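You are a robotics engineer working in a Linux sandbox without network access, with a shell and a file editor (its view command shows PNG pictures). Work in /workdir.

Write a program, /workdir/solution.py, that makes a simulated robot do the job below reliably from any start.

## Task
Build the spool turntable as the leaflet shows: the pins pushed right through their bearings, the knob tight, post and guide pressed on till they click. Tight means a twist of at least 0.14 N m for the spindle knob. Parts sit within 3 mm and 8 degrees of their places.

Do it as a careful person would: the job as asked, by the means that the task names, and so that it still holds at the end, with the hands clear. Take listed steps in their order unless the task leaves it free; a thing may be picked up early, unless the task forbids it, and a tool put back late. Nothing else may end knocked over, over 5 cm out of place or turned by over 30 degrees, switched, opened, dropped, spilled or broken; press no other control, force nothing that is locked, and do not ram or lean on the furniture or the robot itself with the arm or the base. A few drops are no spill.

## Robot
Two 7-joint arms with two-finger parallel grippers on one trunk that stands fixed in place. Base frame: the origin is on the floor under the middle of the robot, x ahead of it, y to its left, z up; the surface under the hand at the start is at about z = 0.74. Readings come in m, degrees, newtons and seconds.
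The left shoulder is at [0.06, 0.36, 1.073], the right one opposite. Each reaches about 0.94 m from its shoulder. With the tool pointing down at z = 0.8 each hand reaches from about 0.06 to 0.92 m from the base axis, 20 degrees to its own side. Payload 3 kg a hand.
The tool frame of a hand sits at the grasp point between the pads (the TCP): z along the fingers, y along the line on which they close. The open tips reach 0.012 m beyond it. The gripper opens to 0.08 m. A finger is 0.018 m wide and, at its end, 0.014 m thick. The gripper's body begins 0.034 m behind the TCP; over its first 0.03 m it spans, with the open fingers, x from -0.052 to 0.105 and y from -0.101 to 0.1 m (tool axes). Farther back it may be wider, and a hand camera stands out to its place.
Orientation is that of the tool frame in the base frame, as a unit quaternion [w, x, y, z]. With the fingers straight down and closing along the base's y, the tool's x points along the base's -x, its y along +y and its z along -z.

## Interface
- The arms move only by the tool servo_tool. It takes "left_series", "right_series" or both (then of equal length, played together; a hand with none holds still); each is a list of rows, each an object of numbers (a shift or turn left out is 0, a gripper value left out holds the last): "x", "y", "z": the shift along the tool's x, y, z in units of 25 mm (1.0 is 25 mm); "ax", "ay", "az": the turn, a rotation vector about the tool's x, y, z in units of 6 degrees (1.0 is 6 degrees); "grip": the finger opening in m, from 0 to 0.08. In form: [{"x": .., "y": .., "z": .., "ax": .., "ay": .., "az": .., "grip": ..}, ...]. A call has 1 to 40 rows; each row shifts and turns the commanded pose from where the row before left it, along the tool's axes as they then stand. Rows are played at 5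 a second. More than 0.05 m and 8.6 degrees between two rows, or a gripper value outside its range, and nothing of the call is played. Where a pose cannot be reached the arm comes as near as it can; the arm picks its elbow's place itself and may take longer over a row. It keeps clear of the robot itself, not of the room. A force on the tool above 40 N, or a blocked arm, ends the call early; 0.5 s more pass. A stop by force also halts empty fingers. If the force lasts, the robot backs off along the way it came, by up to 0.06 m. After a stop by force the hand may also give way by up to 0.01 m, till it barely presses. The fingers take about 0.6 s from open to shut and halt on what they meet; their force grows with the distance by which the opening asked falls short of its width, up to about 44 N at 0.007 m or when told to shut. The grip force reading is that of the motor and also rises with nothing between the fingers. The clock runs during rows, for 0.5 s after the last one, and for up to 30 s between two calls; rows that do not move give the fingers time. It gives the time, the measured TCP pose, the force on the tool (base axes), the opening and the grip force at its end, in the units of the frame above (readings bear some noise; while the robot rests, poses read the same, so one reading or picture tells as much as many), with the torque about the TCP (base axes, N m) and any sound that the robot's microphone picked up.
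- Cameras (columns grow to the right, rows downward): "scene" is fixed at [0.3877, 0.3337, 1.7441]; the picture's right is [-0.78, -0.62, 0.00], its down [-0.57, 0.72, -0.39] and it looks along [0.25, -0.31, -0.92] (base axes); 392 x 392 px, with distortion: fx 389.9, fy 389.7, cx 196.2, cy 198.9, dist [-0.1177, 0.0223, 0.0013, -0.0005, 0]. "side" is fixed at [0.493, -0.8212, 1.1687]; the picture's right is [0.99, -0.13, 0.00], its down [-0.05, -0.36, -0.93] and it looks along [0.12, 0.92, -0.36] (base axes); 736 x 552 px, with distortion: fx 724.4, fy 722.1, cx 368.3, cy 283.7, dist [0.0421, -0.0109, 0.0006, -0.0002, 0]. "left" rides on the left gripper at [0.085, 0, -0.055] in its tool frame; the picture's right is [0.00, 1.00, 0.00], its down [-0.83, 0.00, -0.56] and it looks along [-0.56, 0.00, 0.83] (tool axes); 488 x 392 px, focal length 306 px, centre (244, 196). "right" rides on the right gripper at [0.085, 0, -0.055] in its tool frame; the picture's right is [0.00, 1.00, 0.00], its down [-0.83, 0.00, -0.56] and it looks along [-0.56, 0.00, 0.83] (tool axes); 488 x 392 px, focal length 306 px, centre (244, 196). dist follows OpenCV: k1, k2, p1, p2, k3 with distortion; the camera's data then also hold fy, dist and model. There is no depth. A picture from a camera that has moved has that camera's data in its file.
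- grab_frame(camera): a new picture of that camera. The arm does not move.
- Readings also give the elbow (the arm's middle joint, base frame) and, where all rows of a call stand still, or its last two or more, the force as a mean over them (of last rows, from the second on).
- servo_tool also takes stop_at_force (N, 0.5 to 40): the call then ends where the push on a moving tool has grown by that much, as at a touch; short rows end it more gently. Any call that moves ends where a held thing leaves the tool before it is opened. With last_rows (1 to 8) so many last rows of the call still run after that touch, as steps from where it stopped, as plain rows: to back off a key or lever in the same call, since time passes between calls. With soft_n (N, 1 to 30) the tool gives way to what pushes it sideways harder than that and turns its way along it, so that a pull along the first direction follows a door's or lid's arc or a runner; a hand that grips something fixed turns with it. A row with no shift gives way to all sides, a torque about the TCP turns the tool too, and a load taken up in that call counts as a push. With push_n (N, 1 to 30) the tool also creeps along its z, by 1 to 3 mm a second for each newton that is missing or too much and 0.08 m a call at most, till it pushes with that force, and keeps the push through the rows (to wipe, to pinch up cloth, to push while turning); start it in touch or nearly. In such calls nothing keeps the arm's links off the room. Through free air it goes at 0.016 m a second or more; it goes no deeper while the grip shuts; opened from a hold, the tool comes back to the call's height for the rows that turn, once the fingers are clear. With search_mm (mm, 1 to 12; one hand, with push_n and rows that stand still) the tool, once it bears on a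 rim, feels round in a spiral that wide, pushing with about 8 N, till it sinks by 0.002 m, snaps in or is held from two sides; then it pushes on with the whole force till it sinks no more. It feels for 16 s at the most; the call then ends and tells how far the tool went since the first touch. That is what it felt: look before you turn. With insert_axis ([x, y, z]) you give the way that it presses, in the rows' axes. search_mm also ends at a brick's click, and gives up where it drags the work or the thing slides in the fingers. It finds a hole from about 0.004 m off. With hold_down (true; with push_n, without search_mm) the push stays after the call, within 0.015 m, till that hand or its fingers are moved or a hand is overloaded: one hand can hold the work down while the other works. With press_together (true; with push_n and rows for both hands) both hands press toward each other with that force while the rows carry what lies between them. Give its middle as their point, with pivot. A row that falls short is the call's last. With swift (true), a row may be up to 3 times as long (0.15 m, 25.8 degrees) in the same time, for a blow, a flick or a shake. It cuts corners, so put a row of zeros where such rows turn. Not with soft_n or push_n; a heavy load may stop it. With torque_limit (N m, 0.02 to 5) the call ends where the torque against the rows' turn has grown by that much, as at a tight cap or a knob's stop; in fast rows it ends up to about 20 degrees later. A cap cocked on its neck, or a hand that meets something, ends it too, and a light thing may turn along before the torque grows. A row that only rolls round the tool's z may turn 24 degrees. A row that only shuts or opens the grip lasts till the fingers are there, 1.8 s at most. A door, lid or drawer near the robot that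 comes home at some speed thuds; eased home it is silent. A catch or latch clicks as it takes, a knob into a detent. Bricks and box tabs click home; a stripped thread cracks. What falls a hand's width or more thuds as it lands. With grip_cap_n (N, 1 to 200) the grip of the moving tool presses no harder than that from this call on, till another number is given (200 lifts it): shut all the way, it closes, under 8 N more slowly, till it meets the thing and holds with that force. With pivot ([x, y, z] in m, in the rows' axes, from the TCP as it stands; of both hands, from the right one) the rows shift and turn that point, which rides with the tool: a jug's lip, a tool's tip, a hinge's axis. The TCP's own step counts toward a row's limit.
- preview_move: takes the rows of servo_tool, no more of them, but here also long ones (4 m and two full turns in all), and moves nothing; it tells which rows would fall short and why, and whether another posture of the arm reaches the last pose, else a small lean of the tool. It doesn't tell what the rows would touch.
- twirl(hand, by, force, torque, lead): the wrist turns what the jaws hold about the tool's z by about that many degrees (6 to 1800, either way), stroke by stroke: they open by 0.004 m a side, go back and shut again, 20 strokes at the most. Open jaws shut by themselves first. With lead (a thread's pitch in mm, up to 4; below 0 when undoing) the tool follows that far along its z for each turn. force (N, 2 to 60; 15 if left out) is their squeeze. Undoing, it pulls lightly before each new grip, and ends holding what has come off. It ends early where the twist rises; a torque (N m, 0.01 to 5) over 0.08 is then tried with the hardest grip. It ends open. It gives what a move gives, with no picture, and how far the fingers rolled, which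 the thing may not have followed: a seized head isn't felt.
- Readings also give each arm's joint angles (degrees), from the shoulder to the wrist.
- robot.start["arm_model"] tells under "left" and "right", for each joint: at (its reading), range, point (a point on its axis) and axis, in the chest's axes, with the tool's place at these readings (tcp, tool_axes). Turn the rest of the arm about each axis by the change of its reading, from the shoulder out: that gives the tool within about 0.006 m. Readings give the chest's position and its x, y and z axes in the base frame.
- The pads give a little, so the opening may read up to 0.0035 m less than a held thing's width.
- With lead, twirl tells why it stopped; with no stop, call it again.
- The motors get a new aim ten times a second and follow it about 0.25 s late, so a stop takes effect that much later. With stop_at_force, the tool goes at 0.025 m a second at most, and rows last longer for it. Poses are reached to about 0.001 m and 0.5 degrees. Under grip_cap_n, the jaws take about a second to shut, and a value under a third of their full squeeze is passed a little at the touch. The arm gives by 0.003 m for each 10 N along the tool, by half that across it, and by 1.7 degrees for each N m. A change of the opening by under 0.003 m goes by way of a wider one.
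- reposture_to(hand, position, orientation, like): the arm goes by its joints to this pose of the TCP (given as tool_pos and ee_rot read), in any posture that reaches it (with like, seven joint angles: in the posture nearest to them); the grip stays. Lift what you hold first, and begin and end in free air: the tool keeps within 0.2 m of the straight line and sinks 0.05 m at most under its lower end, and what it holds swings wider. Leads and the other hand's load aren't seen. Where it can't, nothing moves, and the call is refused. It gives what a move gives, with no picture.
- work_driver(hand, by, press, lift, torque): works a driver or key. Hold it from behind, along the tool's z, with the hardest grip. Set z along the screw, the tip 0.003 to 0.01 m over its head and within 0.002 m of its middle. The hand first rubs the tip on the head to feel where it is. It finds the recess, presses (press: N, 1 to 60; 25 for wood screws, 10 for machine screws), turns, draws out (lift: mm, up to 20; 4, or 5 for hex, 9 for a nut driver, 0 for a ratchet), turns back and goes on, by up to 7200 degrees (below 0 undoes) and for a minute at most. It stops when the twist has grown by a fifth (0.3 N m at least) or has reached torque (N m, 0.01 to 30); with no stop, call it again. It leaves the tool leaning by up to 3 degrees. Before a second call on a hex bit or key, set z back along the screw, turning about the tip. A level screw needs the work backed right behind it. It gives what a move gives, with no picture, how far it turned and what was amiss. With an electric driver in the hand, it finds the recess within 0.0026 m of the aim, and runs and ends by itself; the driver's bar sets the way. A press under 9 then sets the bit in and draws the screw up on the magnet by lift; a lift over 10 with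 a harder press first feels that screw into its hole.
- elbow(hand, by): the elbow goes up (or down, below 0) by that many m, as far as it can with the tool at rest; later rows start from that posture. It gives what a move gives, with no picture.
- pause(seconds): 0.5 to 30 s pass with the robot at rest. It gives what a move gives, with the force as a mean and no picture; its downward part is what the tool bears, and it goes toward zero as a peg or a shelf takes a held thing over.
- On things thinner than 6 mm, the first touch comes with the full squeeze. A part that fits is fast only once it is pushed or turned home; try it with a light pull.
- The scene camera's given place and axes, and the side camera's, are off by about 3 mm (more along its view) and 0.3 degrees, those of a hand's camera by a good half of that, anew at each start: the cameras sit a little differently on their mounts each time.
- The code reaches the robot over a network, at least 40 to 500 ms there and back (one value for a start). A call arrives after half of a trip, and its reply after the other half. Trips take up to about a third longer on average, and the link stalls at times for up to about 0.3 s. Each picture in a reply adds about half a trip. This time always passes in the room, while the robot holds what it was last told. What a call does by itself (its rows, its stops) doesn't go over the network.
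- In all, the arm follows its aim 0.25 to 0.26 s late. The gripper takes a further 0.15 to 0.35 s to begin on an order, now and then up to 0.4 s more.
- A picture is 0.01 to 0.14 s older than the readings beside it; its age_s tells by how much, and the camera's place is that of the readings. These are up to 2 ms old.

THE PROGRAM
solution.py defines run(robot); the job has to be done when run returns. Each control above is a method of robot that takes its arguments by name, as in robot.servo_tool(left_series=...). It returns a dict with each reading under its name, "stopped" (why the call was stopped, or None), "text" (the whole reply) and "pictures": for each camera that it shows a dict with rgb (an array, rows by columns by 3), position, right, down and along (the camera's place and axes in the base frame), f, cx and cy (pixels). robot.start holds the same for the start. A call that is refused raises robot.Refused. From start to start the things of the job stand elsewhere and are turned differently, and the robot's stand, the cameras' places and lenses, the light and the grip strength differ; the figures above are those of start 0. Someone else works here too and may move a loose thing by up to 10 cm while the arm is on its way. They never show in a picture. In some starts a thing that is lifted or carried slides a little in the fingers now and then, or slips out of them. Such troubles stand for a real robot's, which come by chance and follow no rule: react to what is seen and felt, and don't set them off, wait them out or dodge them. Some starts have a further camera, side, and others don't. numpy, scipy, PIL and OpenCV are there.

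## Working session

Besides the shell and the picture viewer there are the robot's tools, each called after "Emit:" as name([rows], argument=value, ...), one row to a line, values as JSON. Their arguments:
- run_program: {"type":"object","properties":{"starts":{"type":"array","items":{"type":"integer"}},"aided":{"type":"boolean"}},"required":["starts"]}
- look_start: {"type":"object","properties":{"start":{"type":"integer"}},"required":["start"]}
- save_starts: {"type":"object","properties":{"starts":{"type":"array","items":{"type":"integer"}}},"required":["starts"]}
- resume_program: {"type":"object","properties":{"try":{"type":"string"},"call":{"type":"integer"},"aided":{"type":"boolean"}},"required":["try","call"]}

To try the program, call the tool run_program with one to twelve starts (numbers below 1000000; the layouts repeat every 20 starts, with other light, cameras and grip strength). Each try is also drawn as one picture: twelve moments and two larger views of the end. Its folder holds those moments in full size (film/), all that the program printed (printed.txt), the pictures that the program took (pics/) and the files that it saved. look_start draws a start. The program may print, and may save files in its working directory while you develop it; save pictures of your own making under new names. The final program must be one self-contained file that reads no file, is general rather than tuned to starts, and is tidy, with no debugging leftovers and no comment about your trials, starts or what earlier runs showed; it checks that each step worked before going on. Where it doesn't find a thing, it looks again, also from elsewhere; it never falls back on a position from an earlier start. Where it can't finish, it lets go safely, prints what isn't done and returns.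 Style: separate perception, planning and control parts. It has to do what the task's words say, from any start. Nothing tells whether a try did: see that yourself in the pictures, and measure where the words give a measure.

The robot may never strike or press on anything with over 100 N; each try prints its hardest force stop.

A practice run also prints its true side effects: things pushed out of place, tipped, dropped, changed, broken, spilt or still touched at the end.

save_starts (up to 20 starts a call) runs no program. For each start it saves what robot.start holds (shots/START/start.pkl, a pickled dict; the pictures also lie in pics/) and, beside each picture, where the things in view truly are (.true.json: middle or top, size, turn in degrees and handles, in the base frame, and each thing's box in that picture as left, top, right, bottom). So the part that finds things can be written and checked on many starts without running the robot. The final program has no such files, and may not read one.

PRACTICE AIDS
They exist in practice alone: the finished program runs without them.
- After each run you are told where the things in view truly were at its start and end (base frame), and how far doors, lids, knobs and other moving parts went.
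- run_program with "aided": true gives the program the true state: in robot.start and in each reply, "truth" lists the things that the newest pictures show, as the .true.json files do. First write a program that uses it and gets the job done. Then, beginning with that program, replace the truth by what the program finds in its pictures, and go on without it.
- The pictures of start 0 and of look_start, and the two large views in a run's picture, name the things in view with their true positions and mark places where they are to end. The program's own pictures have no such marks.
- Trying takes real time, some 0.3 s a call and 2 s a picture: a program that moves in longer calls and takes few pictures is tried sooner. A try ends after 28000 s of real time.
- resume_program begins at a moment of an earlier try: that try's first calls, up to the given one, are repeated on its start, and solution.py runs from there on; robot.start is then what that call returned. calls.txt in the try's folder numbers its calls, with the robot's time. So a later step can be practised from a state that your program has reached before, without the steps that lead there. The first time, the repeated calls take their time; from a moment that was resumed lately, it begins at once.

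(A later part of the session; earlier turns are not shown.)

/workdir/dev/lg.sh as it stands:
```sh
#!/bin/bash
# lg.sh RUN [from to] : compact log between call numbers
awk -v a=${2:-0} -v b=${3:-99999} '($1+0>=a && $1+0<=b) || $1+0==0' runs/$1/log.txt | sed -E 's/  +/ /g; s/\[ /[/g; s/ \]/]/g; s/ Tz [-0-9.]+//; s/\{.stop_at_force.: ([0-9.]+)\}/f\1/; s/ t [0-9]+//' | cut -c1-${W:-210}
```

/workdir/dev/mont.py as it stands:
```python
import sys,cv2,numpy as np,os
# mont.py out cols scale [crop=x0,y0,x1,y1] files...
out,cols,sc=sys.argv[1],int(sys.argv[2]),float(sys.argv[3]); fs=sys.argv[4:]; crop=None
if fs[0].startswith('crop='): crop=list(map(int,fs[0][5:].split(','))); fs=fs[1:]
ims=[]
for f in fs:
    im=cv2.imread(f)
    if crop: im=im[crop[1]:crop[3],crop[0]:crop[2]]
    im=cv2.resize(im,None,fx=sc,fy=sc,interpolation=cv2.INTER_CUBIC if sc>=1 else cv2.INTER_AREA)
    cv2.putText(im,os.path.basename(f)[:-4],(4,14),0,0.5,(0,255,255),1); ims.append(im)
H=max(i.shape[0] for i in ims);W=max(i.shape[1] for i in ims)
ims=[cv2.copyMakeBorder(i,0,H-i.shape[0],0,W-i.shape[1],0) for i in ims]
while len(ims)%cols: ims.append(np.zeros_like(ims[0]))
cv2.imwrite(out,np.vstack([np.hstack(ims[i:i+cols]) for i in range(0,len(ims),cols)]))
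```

Emit:
run_program(starts=[68,61,62,63], aided=true)

```text
start 68: the program ran to its end; ended at 653 s after 328 calls; force stops 0; side effects: none; picture: runs/046_start68/film.png
truly, at the start (base frame, m): turntable base middle [0.458, 0.105, 0.772], turned 92.0 degrees; ball bearing middle [0.614, 0.486, 0.757], turned -1.0 degrees; axle pin middle [0.524, 0.488, 0.753], turned 179.0 degrees; ball bearing middle [0.613, 0.431, 0.757], turned -1.0 degrees; axle pin middle [0.523, 0.433, 0.753], turned 179.0 degrees; ball bearing middle [0.611, 0.376, 0.757], turned -1.0 degrees; axle pin middle [0.521, 0.378, 0.753], turned 179.0 degrees; spool platter middle [0.548, -0.135, 0.756], turned -90.0 degrees; ball bearing middle [0.564, 0.337, 0.749], turned -91.0 degrees; spool collar middle [0.571, -0.287, 0.753], turned 25.0 degrees; spindle knob middle [0.544, -0.386, 0.746], turned -173.0 degrees; guide post middle [0.611, 0.291, 0.777], turned -91.0 degrees; filament guide middle [0.428, 0.286, 0.756], turned -146.0 degrees; bearing tray middle [0.553, 0.387, 0.748], turned -91.0 degrees; platter tray middle [0.548, -0.18, 0.746], turned -90.0 degrees; turntable leaflet middle [0.841, 0.018, 0.873], turned -82.0 degrees
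truly, at the end (base frame, m): turntable base middle [0.462, 0.105, 0.772], turned 91.0 degrees; ball bearing middle [0.417, 0.1, 0.761], turned -119.0 degrees; axle pin middle [0.524, 0.487, 0.753], turned 179.0 degrees; ball bearing middle [0.507, 0.102, 0.761], turned -59.0 degrees; axle pin middle [0.411, 0.104, 0.762], turned -119.0 degrees; ball bearing middle [0.464, 0.023, 0.761], turned 1.0 degrees; axle pin middle [0.522, 0.377, 0.753], turned 179.0 degrees; spool platter middle [0.548, -0.135, 0.756], turned -90.0 degrees; ball bearing middle [0.564, 0.336, 0.749], turned -92.0 degrees; spool collar middle [0.571, -0.287, 0.753], turned 25.0 degrees; spindle knob middle [0.544, -0.386, 0.746], turned -173.0 degrees; guide post middle [0.611, 0.289, 0.777], turned -92.0 degrees; filament guide middle [0.428, 0.286, 0.756], turned -146.0 degrees; printed pulley middle [0.448, -0.58, 0.753], turned -90.0 degrees; printed cube middle [0.448, -0.67, 0.757], turned -82.0 degrees; cable clip packet middle [0.548, -0.575, 0.753], turned -86.0 degrees
bearing 1 in its fork: dev drop.
bearing 2 in its fork: dev drop.
bearing 3 in its fork: dev drop.
pin 1 through its bearing: dev drop.
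Stopped: dev end.
The turntable is built.

start 61: the program ran to its end; ended at 792 s after 321 calls; force stops 0; side effects: none; picture: runs/046_start61/film.png
truly, at the start (base frame, m): turntable base middle [0.572, -0.044, 0.772], turned -89.0 degrees; ball bearing middle [0.556, 0.35, 0.757], turned 0.0 degrees; axle pin middle [0.466, 0.35, 0.753], turned -180.0 degrees; ball bearing middle [0.556, 0.295, 0.757], turned 0.0 degrees; axle pin middle [0.466, 0.295, 0.753], turned -180.0 degrees; ball bearing middle [0.556, 0.24, 0.757], turned 0.0 degrees; axle pin middle [0.466, 0.24, 0.753], turned -180.0 degrees; spool platter middle [0.484, -0.273, 0.756], turned 170.0 degrees; ball bearing middle [0.51, 0.2, 0.749], turned -90.0 degrees; spool collar middle [0.496, -0.432, 0.753], turned 118.0 degrees; spindle knob middle [0.408, -0.399, 0.752], turned -96.0 degrees; guide post middle [0.558, 0.155, 0.777], turned -90.0 degrees; filament guide middle [0.346, 0.124, 0.756], turned -9.0 degrees; platter tray middle [0.499, -0.326, 0.746], turned -97.0 degrees; bearing tray middle [0.498, 0.25, 0.748], turned -90.0 degrees; turntable leaflet middle [0.796, -0.063, 0.873], turned -84.0 degrees
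truly, at the end (base frame, m): turntable base middle [0.541, -0.043, 0.772], turned -87.0 degrees; ball bearing middle [0.586, -0.037, 0.761], turned -127.0 degrees; axle pin middle [0.593, -0.041, 0.762], turned -123.0 degrees; ball bearing middle [0.537, 0.038, 0.761], turned 3.0 degrees; axle pin middle [0.424, 0.083, 0.747], turned 50.0 degrees; ball bearing middle [0.496, -0.042, 0.761], turned -57.0 degrees; axle pin middle [0.466, 0.24, 0.753], turned 180.0 degrees; spool platter middle [0.484, -0.273, 0.756], turned 170.0 degrees; ball bearing middle [0.51, 0.2, 0.749], turned -90.0 degrees; spool collar middle [0.496, -0.432, 0.753], turned 118.0 degrees; spindle knob middle [0.408, -0.399, 0.752], turned -96.0 degrees; guide post middle [0.558, 0.155, 0.777], turned -90.0 degrees; filament guide middle [0.346, 0.124, 0.756], turned -9.0 degrees; green wiping cloth middle [0.456, 0.682, 0.763], its own corners [[0.416, 0.787, 0.742], [0.421, 0.7, 0.741], [0.52, 0.603, 0.741], [0.428, 0.728, 0.764]], 18% lying open; printed pulley middle [0.398, -0.73, 0.753], turned -90.0 degrees; cable clip packet middle [0.498, -0.725, 0.753], turned -86.0 degrees
bearing 1 in its fork: dev drop.
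bearing 2 in its fork: dev drop.
bearing 3 in its fork: dev drop.
pin 1 through its bearing: dev drop.
Stopped: dev end.
The turntable is built.

start 62: the program ran to its end; ended at 523 s after 259 calls; force stops 2, the hardest at 40 N; side effects: none; picture: runs/046_start62/film.png
truly, at the start (base frame, m): turntable base middle [0.6, 0.124, 0.772], turned -92.0 degrees; ball bearing middle [0.655, 0.501, 0.757], turned -6.0 degrees; axle pin middle [0.565, 0.51, 0.753], turned 174.0 degrees; ball bearing middle [0.649, 0.446, 0.757], turned -6.0 degrees; axle pin middle [0.56, 0.456, 0.753], turned 174.0 degrees; ball bearing middle [0.644, 0.391, 0.757], turned -6.0 degrees; axle pin middle [0.554, 0.401, 0.753], turned 174.0 degrees; spool platter middle [0.618, -0.118, 0.756], turned -87.0 degrees; ball bearing middle [0.583, 0.338, 0.749], turned 84.0 degrees; spool collar middle [0.586, -0.405, 0.747], turned -50.0 degrees; spindle knob middle [0.459, -0.063, 0.746], turned -69.0 degrees; guide post middle [0.636, 0.307, 0.777], turned -96.0 degrees; filament guide middle [0.492, 0.181, 0.756], turned -132.0 degrees; platter tray middle [0.62, -0.163, 0.746], turned -87.0 degrees; bearing tray middle [0.586, 0.407, 0.748], turned -96.0 degrees
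truly, at the end (base frame, m): turntable base middle [0.602, 0.123, 0.772], turned -92.0 degrees; ball bearing middle [0.648, 0.125, 0.761], turned 58.0 degrees; axle pin middle [0.566, 0.509, 0.753], turned 174.0 degrees; ball bearing middle [0.441, 0.458, 0.751], turned 89.0 degrees; axle pin middle [0.56, 0.455, 0.753], turned 174.0 degrees; ball bearing middle [0.8, 0.261, 0.751], turned 141.0 degrees; axle pin middle [0.554, 0.4, 0.753], turned 174.0 degrees; spool platter middle [0.618, -0.118, 0.756], turned -87.0 degrees; ball bearing middle [0.583, 0.338, 0.749], turned 84.0 degrees; spool collar middle [0.586, -0.405, 0.747], turned -50.0 degrees; spindle knob middle [0.459, -0.063, 0.746], turned -69.0 degrees; guide post middle [0.636, 0.305, 0.777], turned -96.0 degrees; filament guide middle [0.492, 0.181, 0.756], turned -132.0 degrees; bearing tray middle [0.586, 0.406, 0.748], turned -96.0 degrees; printed pulley middle [0.498, -0.58, 0.753], turned -90.0 degrees; printed cube middle [0.498, -0.67, 0.757], turned -82.0 degrees
bearing 1 in its fork: dev drop.
bearing 1 in its fork: stopped in row 14 (left hand): the force on the tool passed its limit at 40 N (the readings are from after the stop); the commanded pose is now the measured one.
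bearing 1 in its fork: stopped in row 14 (left hand): the force on the tool passed its limit at 40 N (the readings are from after the stop); the commanded pose is now the measured one.
bearing 2 in its fork: dev drop.
bearing 2 in its fork: the hand does not get to where it is sent.
dev stop

start 63: the program ran to its end; ended at 699 s after 305 calls; force stops 1, the hardest at 40 N; side effects: none; picture: runs/046_start63/film.png
truly, at the start (base frame, m): turntable base middle [0.535, 0.011, 0.772], turned 30.0 degrees; ball bearing middle [0.539, 0.399, 0.757], turned -6.0 degrees; axle pin middle [0.449, 0.407, 0.753], turned 174.0 degrees; ball bearing middle [0.533, 0.344, 0.757], turned -6.0 degrees; axle pin middle [0.444, 0.353, 0.753], turned 174.0 degrees; ball bearing middle [0.528, 0.289, 0.757], turned -6.0 degrees; axle pin middle [0.438, 0.298, 0.753], turned 174.0 degrees; spool platter middle [0.498, -0.235, 0.756], turned -90.0 degrees; ball bearing middle [0.478, 0.254, 0.749], turned -96.0 degrees; spool collar middle [0.508, -0.394, 0.753], turned 178.0 degrees; spindle knob middle [0.363, -0.287, 0.746], turned 21.0 degrees; guide post middle [0.521, 0.204, 0.777], turned -96.0 degrees; filament guide middle [0.426, 0.179, 0.762], turned 160.0 degrees; platter tray middle [0.498, -0.28, 0.746], turned -90.0 degrees; bearing tray middle [0.471, 0.305, 0.748], turned -96.0 degrees; turntable leaflet middle [0.835, 0.098, 0.873], turned -85.0 degrees
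truly, at the end (base frame, m): 
bearing 1 in its fork: dev drop.
bearing 2 in its fork: dev drop.
dev stop
```

```bash
cd /workdir; cat > dev/lr.sh <<'E'
#!/bin/bash
# lr.sh RUN [from to]: recovery digest
W=190 dev/lg.sh "$@" | grep "STEP\|DROP\|SETB\|refine\|site\|grasp plan\|leads fork\|limit\|thud\|END" | sed -E 's/ F \[[^]]*\]//; s/ f3.0//; s/ [>.] [lr] / /' | awk '!($2=="refine" && $0~/ 0\.[0-2][0-9]? /)' | awk '{k=($2=="refine")?$1 $2:$0} k!=p{print} {p=k}' | cut -c1-${C:-110}
E
chmod +x dev/lr.sh; dev/lr.sh 046_start62; echo; dev/lr.sh 046_start63
```

```text
24 leads fork bearing [642. 393.] [650. 448.] [641. 284.] [619. 68.] [641. 308.] [660. 391.]
26 STEP bearing 1 in its fork
30 refine fork bearing [644.6 392.2 747.]|175 0.53 
30 grasp plan [644.7 392.2 768.9]|-4 lean 6 cramp 0.0
43 DROPPED [-52.6 7.4]
43 SETBACK dev drop
54 refine fork bearing [799.6 262.7 740.3]|143 0.56 
62 site [440. 590. 740.]|-90
62 grasp plan [799.6 262.7 762.3]|-37 lean 24 cramp 29.99
63 move<travel 14 STOP [797.2 261.4 813.7]|-37 w 18.9 0 ['stopped in row 14 (left hand): the force on the tool
63 SETBACK stopped in row 14 (left hand): the force on the tool passed its limit at 40 N (the readings are fro
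72 refine fork bearing [800.2 261.4 741.1]|139 0.44 
80 site [440. 590. 740.]|-90
80 grasp plan [800.2 261.4 763.1]|-41 lean 24 cramp 36.09
81 move<travel 14 STOP [800. 262.5 815.6]|-41 w 18.9 0 ['stopped in row 14 (left hand): the force on the tool 
81 SETBACK stopped in row 14 (left hand): the force on the tool passed its limit at 40 N (the readings are fro
90 refine fork bearing [800.4 261.5 741.2]|139 0.31 
96 refine fork bearing [658.8 499.3 746.]|171 0.41 
96 grasp plan [658.8 499.7 768.9]|-6 lean 0 cramp 0.0
121 STEP bearing 2 in its fork
125 refine fork bearing [650.5 445.3 746.7]|173 0.48 
125 grasp plan [650.5 445.3 768.7]|-7 lean 0 cramp 0.0
137 _b2<install 1 [607.3 170.4 854.7]|-1 w 12.2 0 ['heard: thud']
138 DROPPED [-16.2 2.2]
138 SETBACK dev drop
145 refine fork bearing [607.5 170.3 748.3]|-0 0.49 
153 site [440. 590. 740.]|-90
153 grasp plan [607.5 170.3 764.3]|-90 lean 24 cramp 0.0
176 refine fork bearing [442. 458.2 740.6]|90 0.61 
176 grasp plan [442. 458.2 762.6]|-90 lean 0 cramp 0.0
182 SETBACK the hand does not get to where it is sent
232 leads fork bearing [732. 255.] [718. -597.] [632. 203.] [719. -660.] [776. -632.] [706. -623.] [442. 459.]
259 END done 1

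24 leads fork bearing [536. 398.] [536. 346.] [530. 287.] [599. -413.] [592. -143.] [531. 203.]
26 STEP bearing 1 in its fork
30 refine fork bearing [538.4 397.9 746.3]|175 0.55 
30 grasp plan [538.4 397.9 768.3]|-5 lean 0 cramp 0.0
41 DROPPED [5. 7.4]
41 SETBACK dev drop
49 refine fork bearing [509.1 14.3 738.8]|43 0.37 
57 site [650. -400. 740.]|0
57 grasp plan [508. 17.4 761.3]|75 lean 12 cramp 0.0
65 set_opening<grasp 1 STOP [508.5 15.8 761.7]|75 w 27.5 2 ['stopped in row 1 (right hand): the force on the t
77 grasp plan [778. -400. 754.]|0 lean 30 cramp 0.0
99 refine fork bearing [639.6 -396.9 740.4]|-90 0.59 
99 grasp plan [639.6 -396.9 762.4]|90 lean 0 cramp 0.0
120 STEP bearing 2 in its fork
125 refine fork bearing [533.5 343. 745.8]|173 0.52 
125 grasp plan [533.4 343. 767.8]|-7 lean 0 cramp 0.0
136 _b2<install 1 [508.2 -3.7 853.2]|-60 w 0.1 16 ['heard: thud']
136 DROPPED [0. 0.]
136 SETBACK dev drop
149 refine fork bearing [527.9 288.4 746.1]|174 0.52 
149 grasp plan [527.9 288.6 768.1]|-5 lean 6 cramp 0.0
175 STEP bearing 3 in its fork
253 leads fork bearing [511. -673.] [494. -670.] [517. 201.] [602. -148.] [301. 594.] [535. 200.]
305 END done 2
```

```bash
cd /workdir; W=160 dev/lg.sh 046_start62 176 196 | grep -v park; echo; W=160 dev/lg.sh 046_start63 43 68 | grep -v "park\|move<travel"; W=160 dev/lg.sh 046_start63 136 147 | grep -v "park\|move<travel"; python3 dev/mont.py v/a.png 4 0.8 runs/046_start62/05[24]*.png runs/046_start62/18[5-9]*.png runs/046_start63/04[579]*.png runs/046_start63/059*.png runs/046_start63/139*.png runs/046_start63/14[0-5]*.png
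```

```text
176 spot fork bearing 174_look ['[441.5 457.3 741.9]|87 0.53']
176 refine fork bearing [442. 458.2 740.6]|90 0.61 
176 spot fork bearing 176_look []
176 spot fork bearing 174_look ['[436.2 451.6 742.9]|0 0.26']
176 refine fork bearing [439.8 456.5 735.3]|0 0.0 FALLEN 
176 spot fork bearing 176_look []
176 grasp plan [442. 458.2 762.6]|-90 lean 0 cramp 0.0
177 > l move<travel 27 [441.1 455.2 842.7]|-35 F [0.2 -0.8 0.4] w 19.1 0 ['left hand out of reach, approached as far as the arm can: row 18 (row 18: joint 6, 7 
178 take [442.5 458.6 740.6]|90 d [0.5 0.4 -0.] 0.0 0.65
179 > l probe<reach_down 17 f3.0 [440.5 455.5 817.6]|-54 F [-0.7 -0.4 1.] w 19.1 0 ['left hand out of reach, approached as far as the arm can: row 7 (row 7: joi
180 . l move<settle 1 [440.5 455.4 817.7]|-54 F [0.4 -0.3 0.5] w 19.1 0 
181 > l move<settle 5 [439.4 455.5 807.5]|-61 F [0.3 -0.5 -0.6] w 19.1 0 ['left hand out of reach, approached as far as the arm can: row 2 (row 2: joint 6, 7 at
182 > l move<settle 4 [439. 455.4 802.9]|-65 F [0.4 0.4 -0.2] w 19.1 0 ['left hand out of reach, approached as far as the arm can: row 1 (row 1: joint 6, 7 at i
182 SETBACK the hand does not get to where it is sent
183 > l move<rise 4 [438.2 453.7 812.5]|-65 F [0. 0.2 -0.1] w 19.1 0 ['left hand out of reach, approached as far as the arm can: row 2 (row 2: joint 6, 7 at its
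184 > l move<rise 3 [436.1 452.4 820.6]|-65 F [0.2 0.1 0.2] w 19.1 0 ['left hand out of reach, approached as far as the arm can: row 2 (row 2: joint 6, 7 at its
185 > l move<travel 12 [435.4 452. 825.7]|-65 F [0.3 -0.1 0.9] w 79.9 0 ['left hand out of reach, approached as far as the arm can: row 1 (row 1: joint 6, 7 at 
186 spot base 186_locate_base []
188 . r move<travel 16 [354.3 -51.8 929.2]|12 F [-0.6 0.3 -0.8] w 80.1 0 
191 . r move<travel 8 [542.6 -50.8 931.9]|12 F [0.1 -0.2 -0.4] w 80.1 0 
194 . r move<travel 7 [695.2 -70.3 930.4]|12 F [0.5 0. -0.6] w 80.1 0 

44 spot base 044_locate_base ['[508.9 -4.8 739.9]|29 0.60']
47 spot fork bearing 047_look ['[506.5 11.8 742.8]|43 0.48']
47 spot fork bearing 047_look ['[510. 19.6 744.9]|0 0.58']
49 spot fork bearing 047_look ['[506.5 11.8 742.8]|43 0.48']
49 refine fork bearing [509.1 14.3 738.8]|43 0.37 
49 spot fork bearing 049_look ['[510.8 14.9 743.4]|-130 0.54']
49 refine fork bearing [504.3 21.9 753.4]|-135 0.5 9
49 spot fork bearing 047_look ['[510. 19.6 744.9]|0 0.58']
49 refine fork bearing [508. 17.4 748.3]|0 0.73 FALLEN 
49 spot fork bearing 049_look ['[509.7 15.8 745.6]|0 0.83']
49 refine fork bearing [508. 17.4 748.3]|0 0.73 FALLEN 
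57 site [650. -400. 740.]|0
57 grasp plan [508. 17.4 761.3]|75 lean 12 cramp 0.0
59 take [508.3 16.8 748.3]|0 d [0.3 -0.5 -0.] 0.0 0.57
60 > r probe<reach_down 5 f3.0 [509. 15.9 775.2]|75 F [-0.2 0.2 0.6] w 33.8 0 
61 . r move<settle 1 [508.9 16. 775.3]|75 F [0.2 -0.1 0.7] w 33.8 0 
62 . r move<settle 1 [508.9 16. 775.3]|75 F [-0.2 0.1 0.2] w 33.8 0 
63 . r move<settle 1 [508.9 16. 775.3]|75 F [0.9 -0.5 -0.6] w 33.8 0 
63 settle err [0.6 -0.8 -0.]
64 > r probe<reach_down 7 f3.0 [508.2 16.4 761.6]|75 F [0.4 1.2 1.1] w 34.1 0 
65 > r set_opening<grasp 1 STOP [508.5 15.8 761.7]|75 F [0.6 0.5 0.6] w 27.5 2 ['stopped in row 1 (right hand): the force on the tool passed its limit at 40 N (
66 . r set_opening<grasp 1 [508.1 16.1 761.8]|75 F [0.4 0.2 0.3] w 21.1 21 
67 . r move<rise 8 [508.1 17.1 847.1]|75 F [0. -0.2 -0.3] w 21.1 21 
68 held fork bearing [-2.7 0. 13.1] d [0.8 0. 0.1] [0. -0. 0.] 0.79
136 > l _b2<install 1 [508.2 -3.7 853.2]|-60 F [-0.4 -0.5 -0.5] w 0.1 16 ['heard: thud']
136 DROPPED [0. 0.]
136 SETBACK dev drop
137 . l regroup<install 3 [508.2 -3.7 853.2]|-60 F [-0.6 0. 0.2] w 0.1 16 
139 spot base 139_locate_base ['[509. -5. 739.9]|29 0.60']
142 spot fork bearing 142_look []
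142 spot fork bearing 142_look []
144 spot fork bearing 144_look []
144 spot fork bearing 144_look []
147 spot fork bearing 147_look ['[530.4 285.8 743.]|172 0.49']
147 spot fork bearing 147_look ['[529.2 286.2 743.5]|0 0.28']
```

View /workdir/v/a.png

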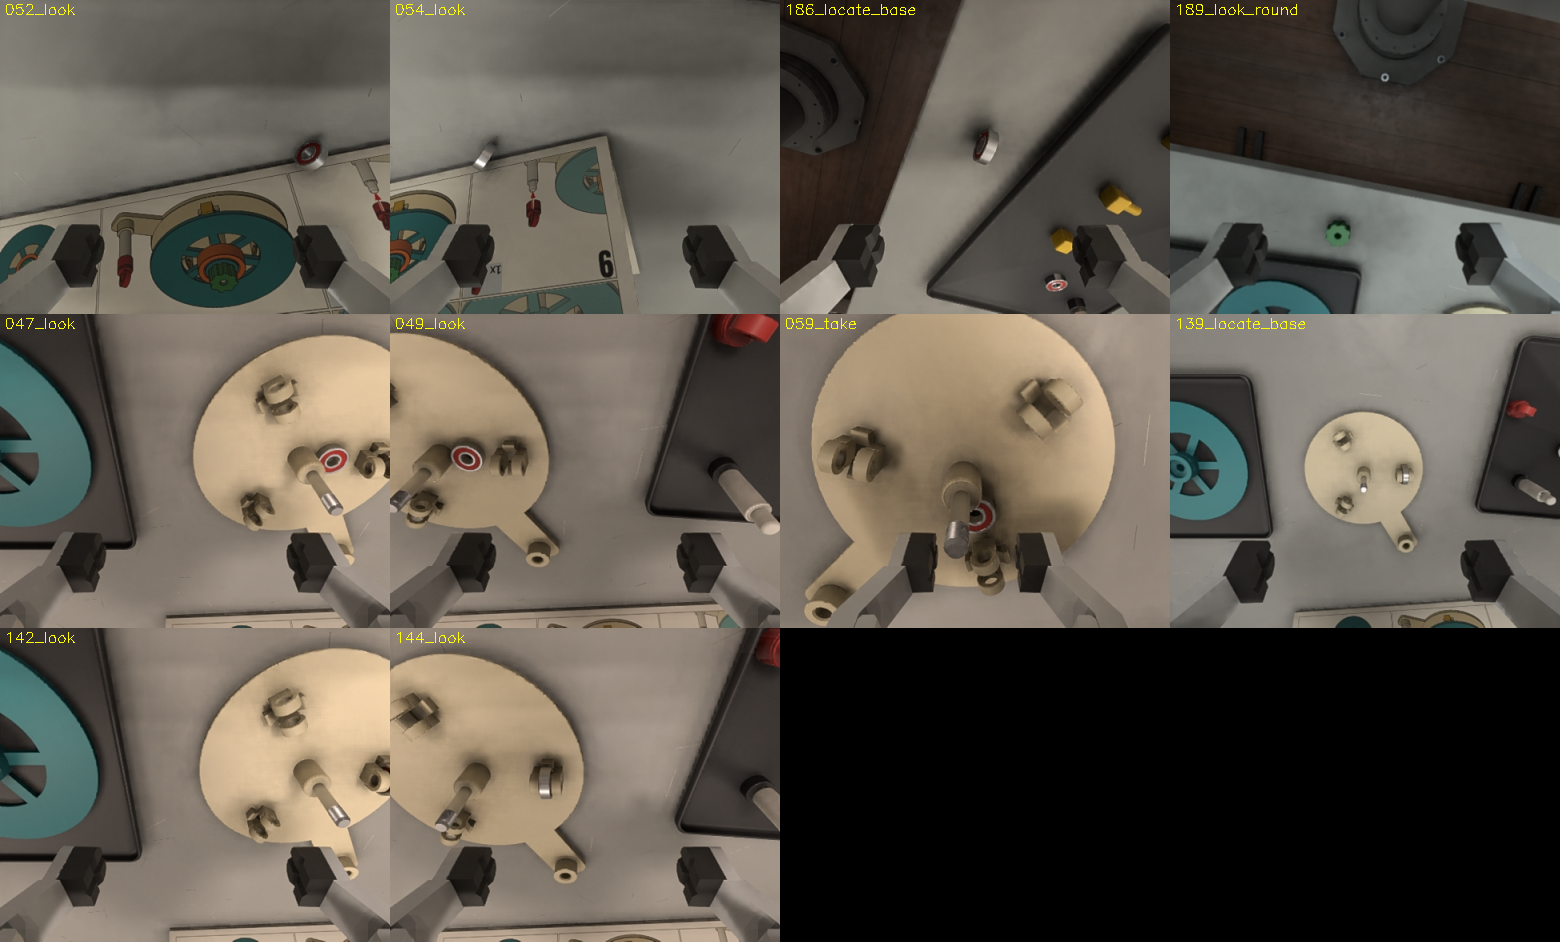

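```bash
cd /workdir; awk '$1>=153 && $1<=185' runs/046_start62/log.txt | grep -v "spot\|refine\|settle" | sed -E 's/  +/ /g; s/ F \[[^]]*\] Tz [-0-9.]+//' | cut -c1-300; grep -c "out of reach" runs/0[34]*/log.txt | grep -v ":0"; grep -n "reposture\|elbow" dev/*.py dev/src_old/*.py | head; python3 - <<'E'
import pickle,glob
s=pickle.load(open(glob.glob('/workdir/shots/*/start.pkl')[0],'rb'))
print(s['arm_model']['left']['range'],s['arm_model']['left']['at'],s['arm_model']['right']['at'],[k for k in s])
E
```

```text
153 site [440. 590. 740.]|-90
153 grasp plan [607.5 170.3 764.3]|-90 lean 24 cramp 0.0
154 . l move<travel 17 [609.8 170. 795.6]|-90 w 33.6 0 t 328 
155 take [607.9 171.4 748.2]|-0 d [ 0.3 1.1 -0. ] -0.0 0.62
156 > l probe<reach_down 5 {'stop_at_force': 3.0} [606. 172. 776.1]|-90 w 33.6 0 t 330 
159 > l probe<reach_down 8 {'stop_at_force': 3.0} [608.2 171.3 765.6]|-90 w 33.6 0 t 334 
160 . l set_opening<grasp 1 [608. 171.4 765.6]|-90 w 24.3 1 t 335 
161 . l set_opening<grasp 1 [608.5 171.4 765.4]|-90 w 21.6 25 t 336 
162 . l move<rise 8 [607.4 171.7 849.5]|-90 w 21.6 25 t 338 
163 held fork bearing [ 7.4 0.2 15.8] d [0.4 0.2 0. ] [ 0. -0. -0.] 0.62
164 . l move<travel 16 [439.2 460.8 797.4]|-0 w 21.6 25 t 342 
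165 > l probe<lower 9 {'stop_at_force': 3.0} [442.4 458.9 772.5]|-0 w 21.6 25 t 344 
169 > l probe<lower 20 {'stop_at_force': 3.0} STOP [441. 459.5 758.2]|-0 w 21.6 25 t 350 
170 > l probe<lower 8 {'stop_at_force': 3.0} STOP [441. 459.6 758.1]|-0 w 21.6 25 t 351 
171 . l set_opening<release 1 [441. 459.5 758.1]|0 w 30.2 0 t 353 
172 . l move<rise 8 [441.5 459.8 843.6]|0 w 30.2 0 t 355 
173 . l move<travel 15 [360.2 441. 843.6]|90 w 80.1 0 t 359 
175 > l move<travel 8 [445.1 445.3 842.1]|90 w 80.1 0 t 361 ['left hand out of reach, approached as far as the arm can: row 4 (row 4: joint 5, 6 at its end (1 is at the shoulder); short by 0.012 m and 1.0 degrees)']
176 grasp plan [442. 458.2 762.6]|-90 lean 0 cramp 0.0
177 > l move<travel 27 [441.1 455.2 842.7]|-35 w 19.1 0 t 366 ['left hand out of reach, approached as far as the arm can: row 18 (row 18: joint 6, 7 at its end (1 is at the shoulder); short by 0.002 m and 8.0 degrees)']
178 take [442.5 458.6 740.6]|90 d [ 0.5 0.4 -0. ] 0.0 0.65
179 > l probe<reach_down 17 {'stop_at_force': 3.0} [440.5 455.5 817.6]|-54 w 19.1 0 t 368 ['left hand out of reach, approached as far as the arm can: row 7 (row 7: joint 6, 7 at its end (1 is at the shoulder); short by 0.003 m and 3.0 degrees)']
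182 SETBACK the hand does not get to where it is sent
183 > l move<rise 4 [438.2 453.7 812.5]|-65 w 19.1 0 t 372 ['left hand out of reach, approached as far as the arm can: row 2 (row 2: joint 6, 7 at its end (1 is at the shoulder); short by 0.012 m and 1.0 degrees)']
184 > l move<rise 3 [436.1 452.4 820.6]|-65 w 19.1 0 t 373 ['left hand out of reach, approached as far as the arm can: row 2 (row 2: joint 6, 7 at its end (1 is at the shoulder); short by 0.012 m and 1.0 degrees)']
185 > l move<travel 12 [435.4 452. 825.7]|-65 w 79.9 0 t 374 ['left hand out of reach, approached as far as the arm can: row 1 (row 1: joint 6, 7 at its end (1 is at the shoulder); short by 0.018 m and 0.0 degrees)']
runs/032_start48/log.txt:3
runs/033_start56/log.txt:40
runs/042_start63/log.txt:2
runs/046_start62/log.txt:37
[[-164.0, 164.0], [-99.0, 99.0], [-164.0, 164.0], [6.0, 174.0], [-164.0, 164.0], [-33.0, 179.0], [-209.0, 119.0]] [0.97, -6.65, 2.75, 133.08, 0.4, 53.56, 3.48] [15.97, 1.85, 4.73, 127.57, -0.2, 50.6, 20.8] ['stopped', 'text', 'time_s', 'left_tool_pos', 'left_ee_rot', 'left_wrist_force', 'left_torque', 'left_width', 'left_grasp_force', 'left_joint angles', 'left_elbow', 'right_tool_pos', 'right_ee_rot', 'right_wrist_force', 'right_torque', 'right_width', 'right_grasp_force', 'right_joint angles', 'right_elbow', 'chest position', 'chest axes', 'pictures', 'arm_model']
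```

```bash
cd /workdir; grep -h "out of reach" runs/042_start63/log.txt runs/032_start48/log.txt | sed -E 's/  +/ /g; s/ F \[[^]]*\] Tz [-0-9.]+//; s/out of reach, approached as far as the arm can//' | cut -c1-220; grep -h "out of reach" runs/033_start56/log.txt | sed -E 's/  +/ /g; s/ F \[[^]]*\] Tz [-0-9.]+//; s/out of reach, approached as far as the arm can//' | cut -c1-220 | head -4; sed -n 173,177p runs/046_start62/calls.txt | cut -c1-200
cat > solution.py <<'E'
def run(robot):
    def show(t,r): print(t,r['left_joint angles'],r['left_elbow'],r['left_tool_pos'],r['stopped'],[l for l in r['text'].split('\n') if not l.startswith(('left_','right_','chest','time_s'))])
    show('start',robot.start); print(robot.start['right_joint angles'])
    for _ in range(2):
        try: show('elbow',robot.elbow(hand='left',by=0.3))
        except robot.Refused as e: print('refused',e)
E
```

```text
346 > r bear_down<wind 15 {'push_n': 8, 'torque_limit': 0.09} [505.2 -5. 816. ]|-45 w 28.4 21 t 718 ['right hand : row 13 (row 13: joint 1, 7 at its end (1 is at the shoulder); short by 0.0 m and 14.0 degrees)']
352 > r bear_down<wind 16 {'push_n': 8, 'torque_limit': 0.09} [505.9 -5.8 807.8]|-44 w 28.7 21 t 730 ['right hand : row 14 (row 14: joint 1, 7 at its end (1 is at the shoulder); short by 0.0 m and 1.0 degrees)']
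263 > l probe<reach_down 4 {'stop_at_force': 3.0} [664.9 588.7 800.7]|-30 w 26.3 0 t 566 ['left hand : row 2 (row 2: the arm is stretched; short by 0.005 m and 0.0 degrees)']
266 > l move<settle 1 [663.9 589.6 789.1]|-30 w 26.3 0 t 569 ['left hand : row 1 (row 1: the arm is stretched; short by 0.003 m and 0.0 degrees)']
267 > l probe<reach_down 8 {'stop_at_force': 3.0} [662.8 590. 779.8]|-30 w 26.3 0 t 571 ['left hand : row 6 (row 6: the arm is stretched; short by 0.003 m and 0.0 degrees)']
233 > l move<travel 17 [822.5 102.1 822.3]|0 w 33.2 0 t 564 ['left hand : row 16 (row 16: joint 3 at its end (1 is at the shoulder); short by 0.011 m and 0.0 degrees)']
235 > l probe<reach_down 14 {'stop_at_force': 3.0} [820.2 100.2 803. ]|0 w 33.2 0 t 567 ['left hand : row 6 (row 6: joint 3 at its end (1 is at the shoulder); short by 0.004 m and 0.0 degrees)']
237 > l move<settle 4 [820. 101.5 794. ]|0 w 33.2 0 t 569 ['left hand : row 2 (row 2: the arm is stretched; short by 0.01 m and 0.0 degrees)']
238 > l move<settle 3 [819.3 101.7 790.3]|0 w 33.2 0 t 570 ['left hand : row 1 (row 1: the arm is stretched; short by 0.006 m and 0.0 degrees)']
173 359.2 s servo_tool
174 359.4 s grab_frame
175 361.1 s servo_tool
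176 361.1 s grab_frame
177 366.1 s servo_tool
```

Emit:
resume_program(try="046_start62", call=175, aided=true)

```text
start 62: the program ran to its end; ended at 363 s after 2 calls; force stops 2, the hardest at 40 N; side effects: none; picture: runs/047_start62/film.png
truly, at the start (base frame, m): turntable base middle [0.6, 0.124, 0.772], turned -92.0 degrees; ball bearing middle [0.655, 0.501, 0.757], turned -6.0 degrees; axle pin middle [0.565, 0.51, 0.753], turned 174.0 degrees; ball bearing middle [0.649, 0.446, 0.757], turned -6.0 degrees; axle pin middle [0.56, 0.456, 0.753], turned 174.0 degrees; ball bearing middle [0.644, 0.391, 0.757], turned -6.0 degrees; axle pin middle [0.554, 0.401, 0.753], turned 174.0 degrees; spool platter middle [0.618, -0.118, 0.756], turned -87.0 degrees; ball bearing middle [0.583, 0.338, 0.749], turned 84.0 degrees; spool collar middle [0.586, -0.405, 0.747], turned -50.0 degrees; spindle knob middle [0.459, -0.063, 0.746], turned -69.0 degrees; guide post middle [0.636, 0.307, 0.777], turned -96.0 degrees; filament guide middle [0.492, 0.181, 0.756], turned -132.0 degrees; platter tray middle [0.62, -0.163, 0.746], turned -87.0 degrees; bearing tray middle [0.586, 0.407, 0.748], turned -96.0 degrees
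truly, at the end (base frame, m): turntable base middle [0.602, 0.123, 0.772], turned -92.0 degrees; ball bearing middle [0.648, 0.125, 0.761], turned 58.0 degrees; axle pin middle [0.566, 0.509, 0.753], turned 174.0 degrees; ball bearing middle [0.441, 0.458, 0.751], turned 89.0 degrees; axle pin middle [0.56, 0.455, 0.753], turned 174.0 degrees; ball bearing middle [0.8, 0.261, 0.751], turned 141.0 degrees; axle pin middle [0.554, 0.4, 0.753], turned 174.0 degrees; spool platter middle [0.618, -0.118, 0.756], turned -87.0 degrees; ball bearing middle [0.583, 0.338, 0.749], turned 84.0 degrees; spool collar middle [0.586, -0.405, 0.747], turned -50.0 degrees; spindle knob middle [0.459, -0.063, 0.746], turned -69.0 degrees; guide post middle [0.636, 0.305, 0.777], turned -96.0 degrees; filament guide middle [0.492, 0.181, 0.756], turned -132.0 degrees; bearing tray middle [0.586, 0.406, 0.748], turned -96.0 degrees; printed pulley middle [0.498, -0.58, 0.753], turned -90.0 degrees; printed cube middle [0.498, -0.67, 0.757], turned -82.0 degrees
start [-30.0, 25.0, 21.8, 124.2, 163.5, -32.9, -86.1] [0.2511, 0.4362, 1.3247] [0.4443, 0.4455, 0.8424] None ['left hand out of reach, approached as far as the arm can: row 4 (row 4: joint 5, 6 at its end (1 is at the shoulder); short by 0.012 m and 1.0 degrees)', "left joints allow a turn about the tool's z of: [120.0, -200.0]", 'stops so far: 2, the hardest at 40 N']
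[-11.9, -36.8, -17.2, 155.8, -12.0, 60.6, -19.5]
elbow [-30.1, 24.8, 21.8, 124.3, 163.5, -32.8, -86.0] [0.2508, 0.4326, 1.3275] [0.4444, 0.4457, 0.843] None ['left hand out of reach, approached as far as the arm can: row 1', 'stops so far: 2, the hardest at 40 N']
elbow [-30.1, 24.8, 21.8, 124.3, 163.5, -32.8, -86.0] [0.2508, 0.4326, 1.3275] [0.4444, 0.4457, 0.843] None ['left hand out of reach, approached as far as the arm can: row 1', 'stops so far: 2, the hardest at 40 N']
```

```bash
cd /workdir; cat > solution.py <<'E'
def run(robot):
    def show(t,r): print(t,r['time_s'],r['left_joint angles'],r['left_elbow'],r['left_tool_pos'],r['left_ee_rot'],r['stopped'],[l for l in r['text'].split('\n') if not l.startswith(('left_','right_','chest','time_s'))])
    try: show('rep',robot.reposture_to(hand='left',position=[0.36,0.53,1.04],orientation=[0,0,1,0],like=[20,-20,0,150,0,50,20]))
    except robot.Refused as e: print('refused',e)
E
```

```text
(no output)
```

Emit:
resume_program(try="046_start62", call=175, aided=true)

```text
start 62: the program ran to its end; ended at 366 s after 1 calls; force stops 0; side effects: none; picture: runs/048_start62/film.png
truly, at the start (base frame, m): turntable base middle [0.6, 0.124, 0.772], turned -92.0 degrees; ball bearing middle [0.655, 0.501, 0.757], turned -6.0 degrees; axle pin middle [0.565, 0.51, 0.753], turned 174.0 degrees; ball bearing middle [0.649, 0.446, 0.757], turned -6.0 degrees; axle pin middle [0.56, 0.456, 0.753], turned 174.0 degrees; ball bearing middle [0.644, 0.391, 0.757], turned -6.0 degrees; axle pin middle [0.554, 0.401, 0.753], turned 174.0 degrees; spool platter middle [0.618, -0.118, 0.756], turned -87.0 degrees; ball bearing middle [0.583, 0.338, 0.749], turned 84.0 degrees; spool collar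 middle [0.586, -0.405, 0.747], turned -50.0 degrees; spindle knob middle [0.459, -0.063, 0.746], turned -69.0 degrees; guide post middle [0.636, 0.307, 0.777], turned -96.0 degrees; filament guide middle [0.492, 0.181, 0.756], turned -132.0 degrees; platter tray middle [0.62, -0.163, 0.746], turned -87.0 degrees; bearing tray middle [0.586, 0.407, 0.748], turned -96.0 degrees
truly, at the end (base frame, m): turntable base middle [0.602, 0.123, 0.772], turned -92.0 degrees; axle pin middle [0.566, 0.509, 0.753], turned 174.0 degrees; ball bearing middle [0.441, 0.458, 0.751], turned 89.0 degrees; axle pin middle [0.56, 0.455, 0.753], turned 174.0 degrees; ball bearing middle [0.8, 0.261, 0.751], turned 141.0 degrees; axle pin middle [0.554, 0.4, 0.753], turned 174.0 degrees; spool platter middle [0.618, -0.118, 0.756], turned -87.0 degrees; ball bearing middle [0.583, 0.338, 0.749], turned 84.0 degrees; spool collar middle [0.586, -0.405, 0.747], turned -50.0 degrees; spindle knob middle [0.459, -0.063, 0.746], turned -69.0 degrees; guide post middle [0.636, 0.305, 0.777], turned -96.0 degrees; filament guide middle [0.492, 0.181, 0.756], turned -132.0 degrees; printed pulley middle [0.498, -0.58, 0.753], turned -90.0 degrees; printed cube middle [0.498, -0.67, 0.757], turned -82.0 degrees; cable clip packet middle [0.598, -0.575, 0.753], turned -86.0 degrees; bearing tray middle [0.586, 0.406, 0.748], turned -96.0 degrees
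rep 366.2 [3.9, -40.5, -32.2, 155.6, -22.9, 62.3, -10.4] [-0.0882, 0.4116, 1.3585] [0.3608, 0.5301, 1.04] [0.0, -0.002, 1.0, -0.001] None ['stops so far: 2, the hardest at 40 N']
```

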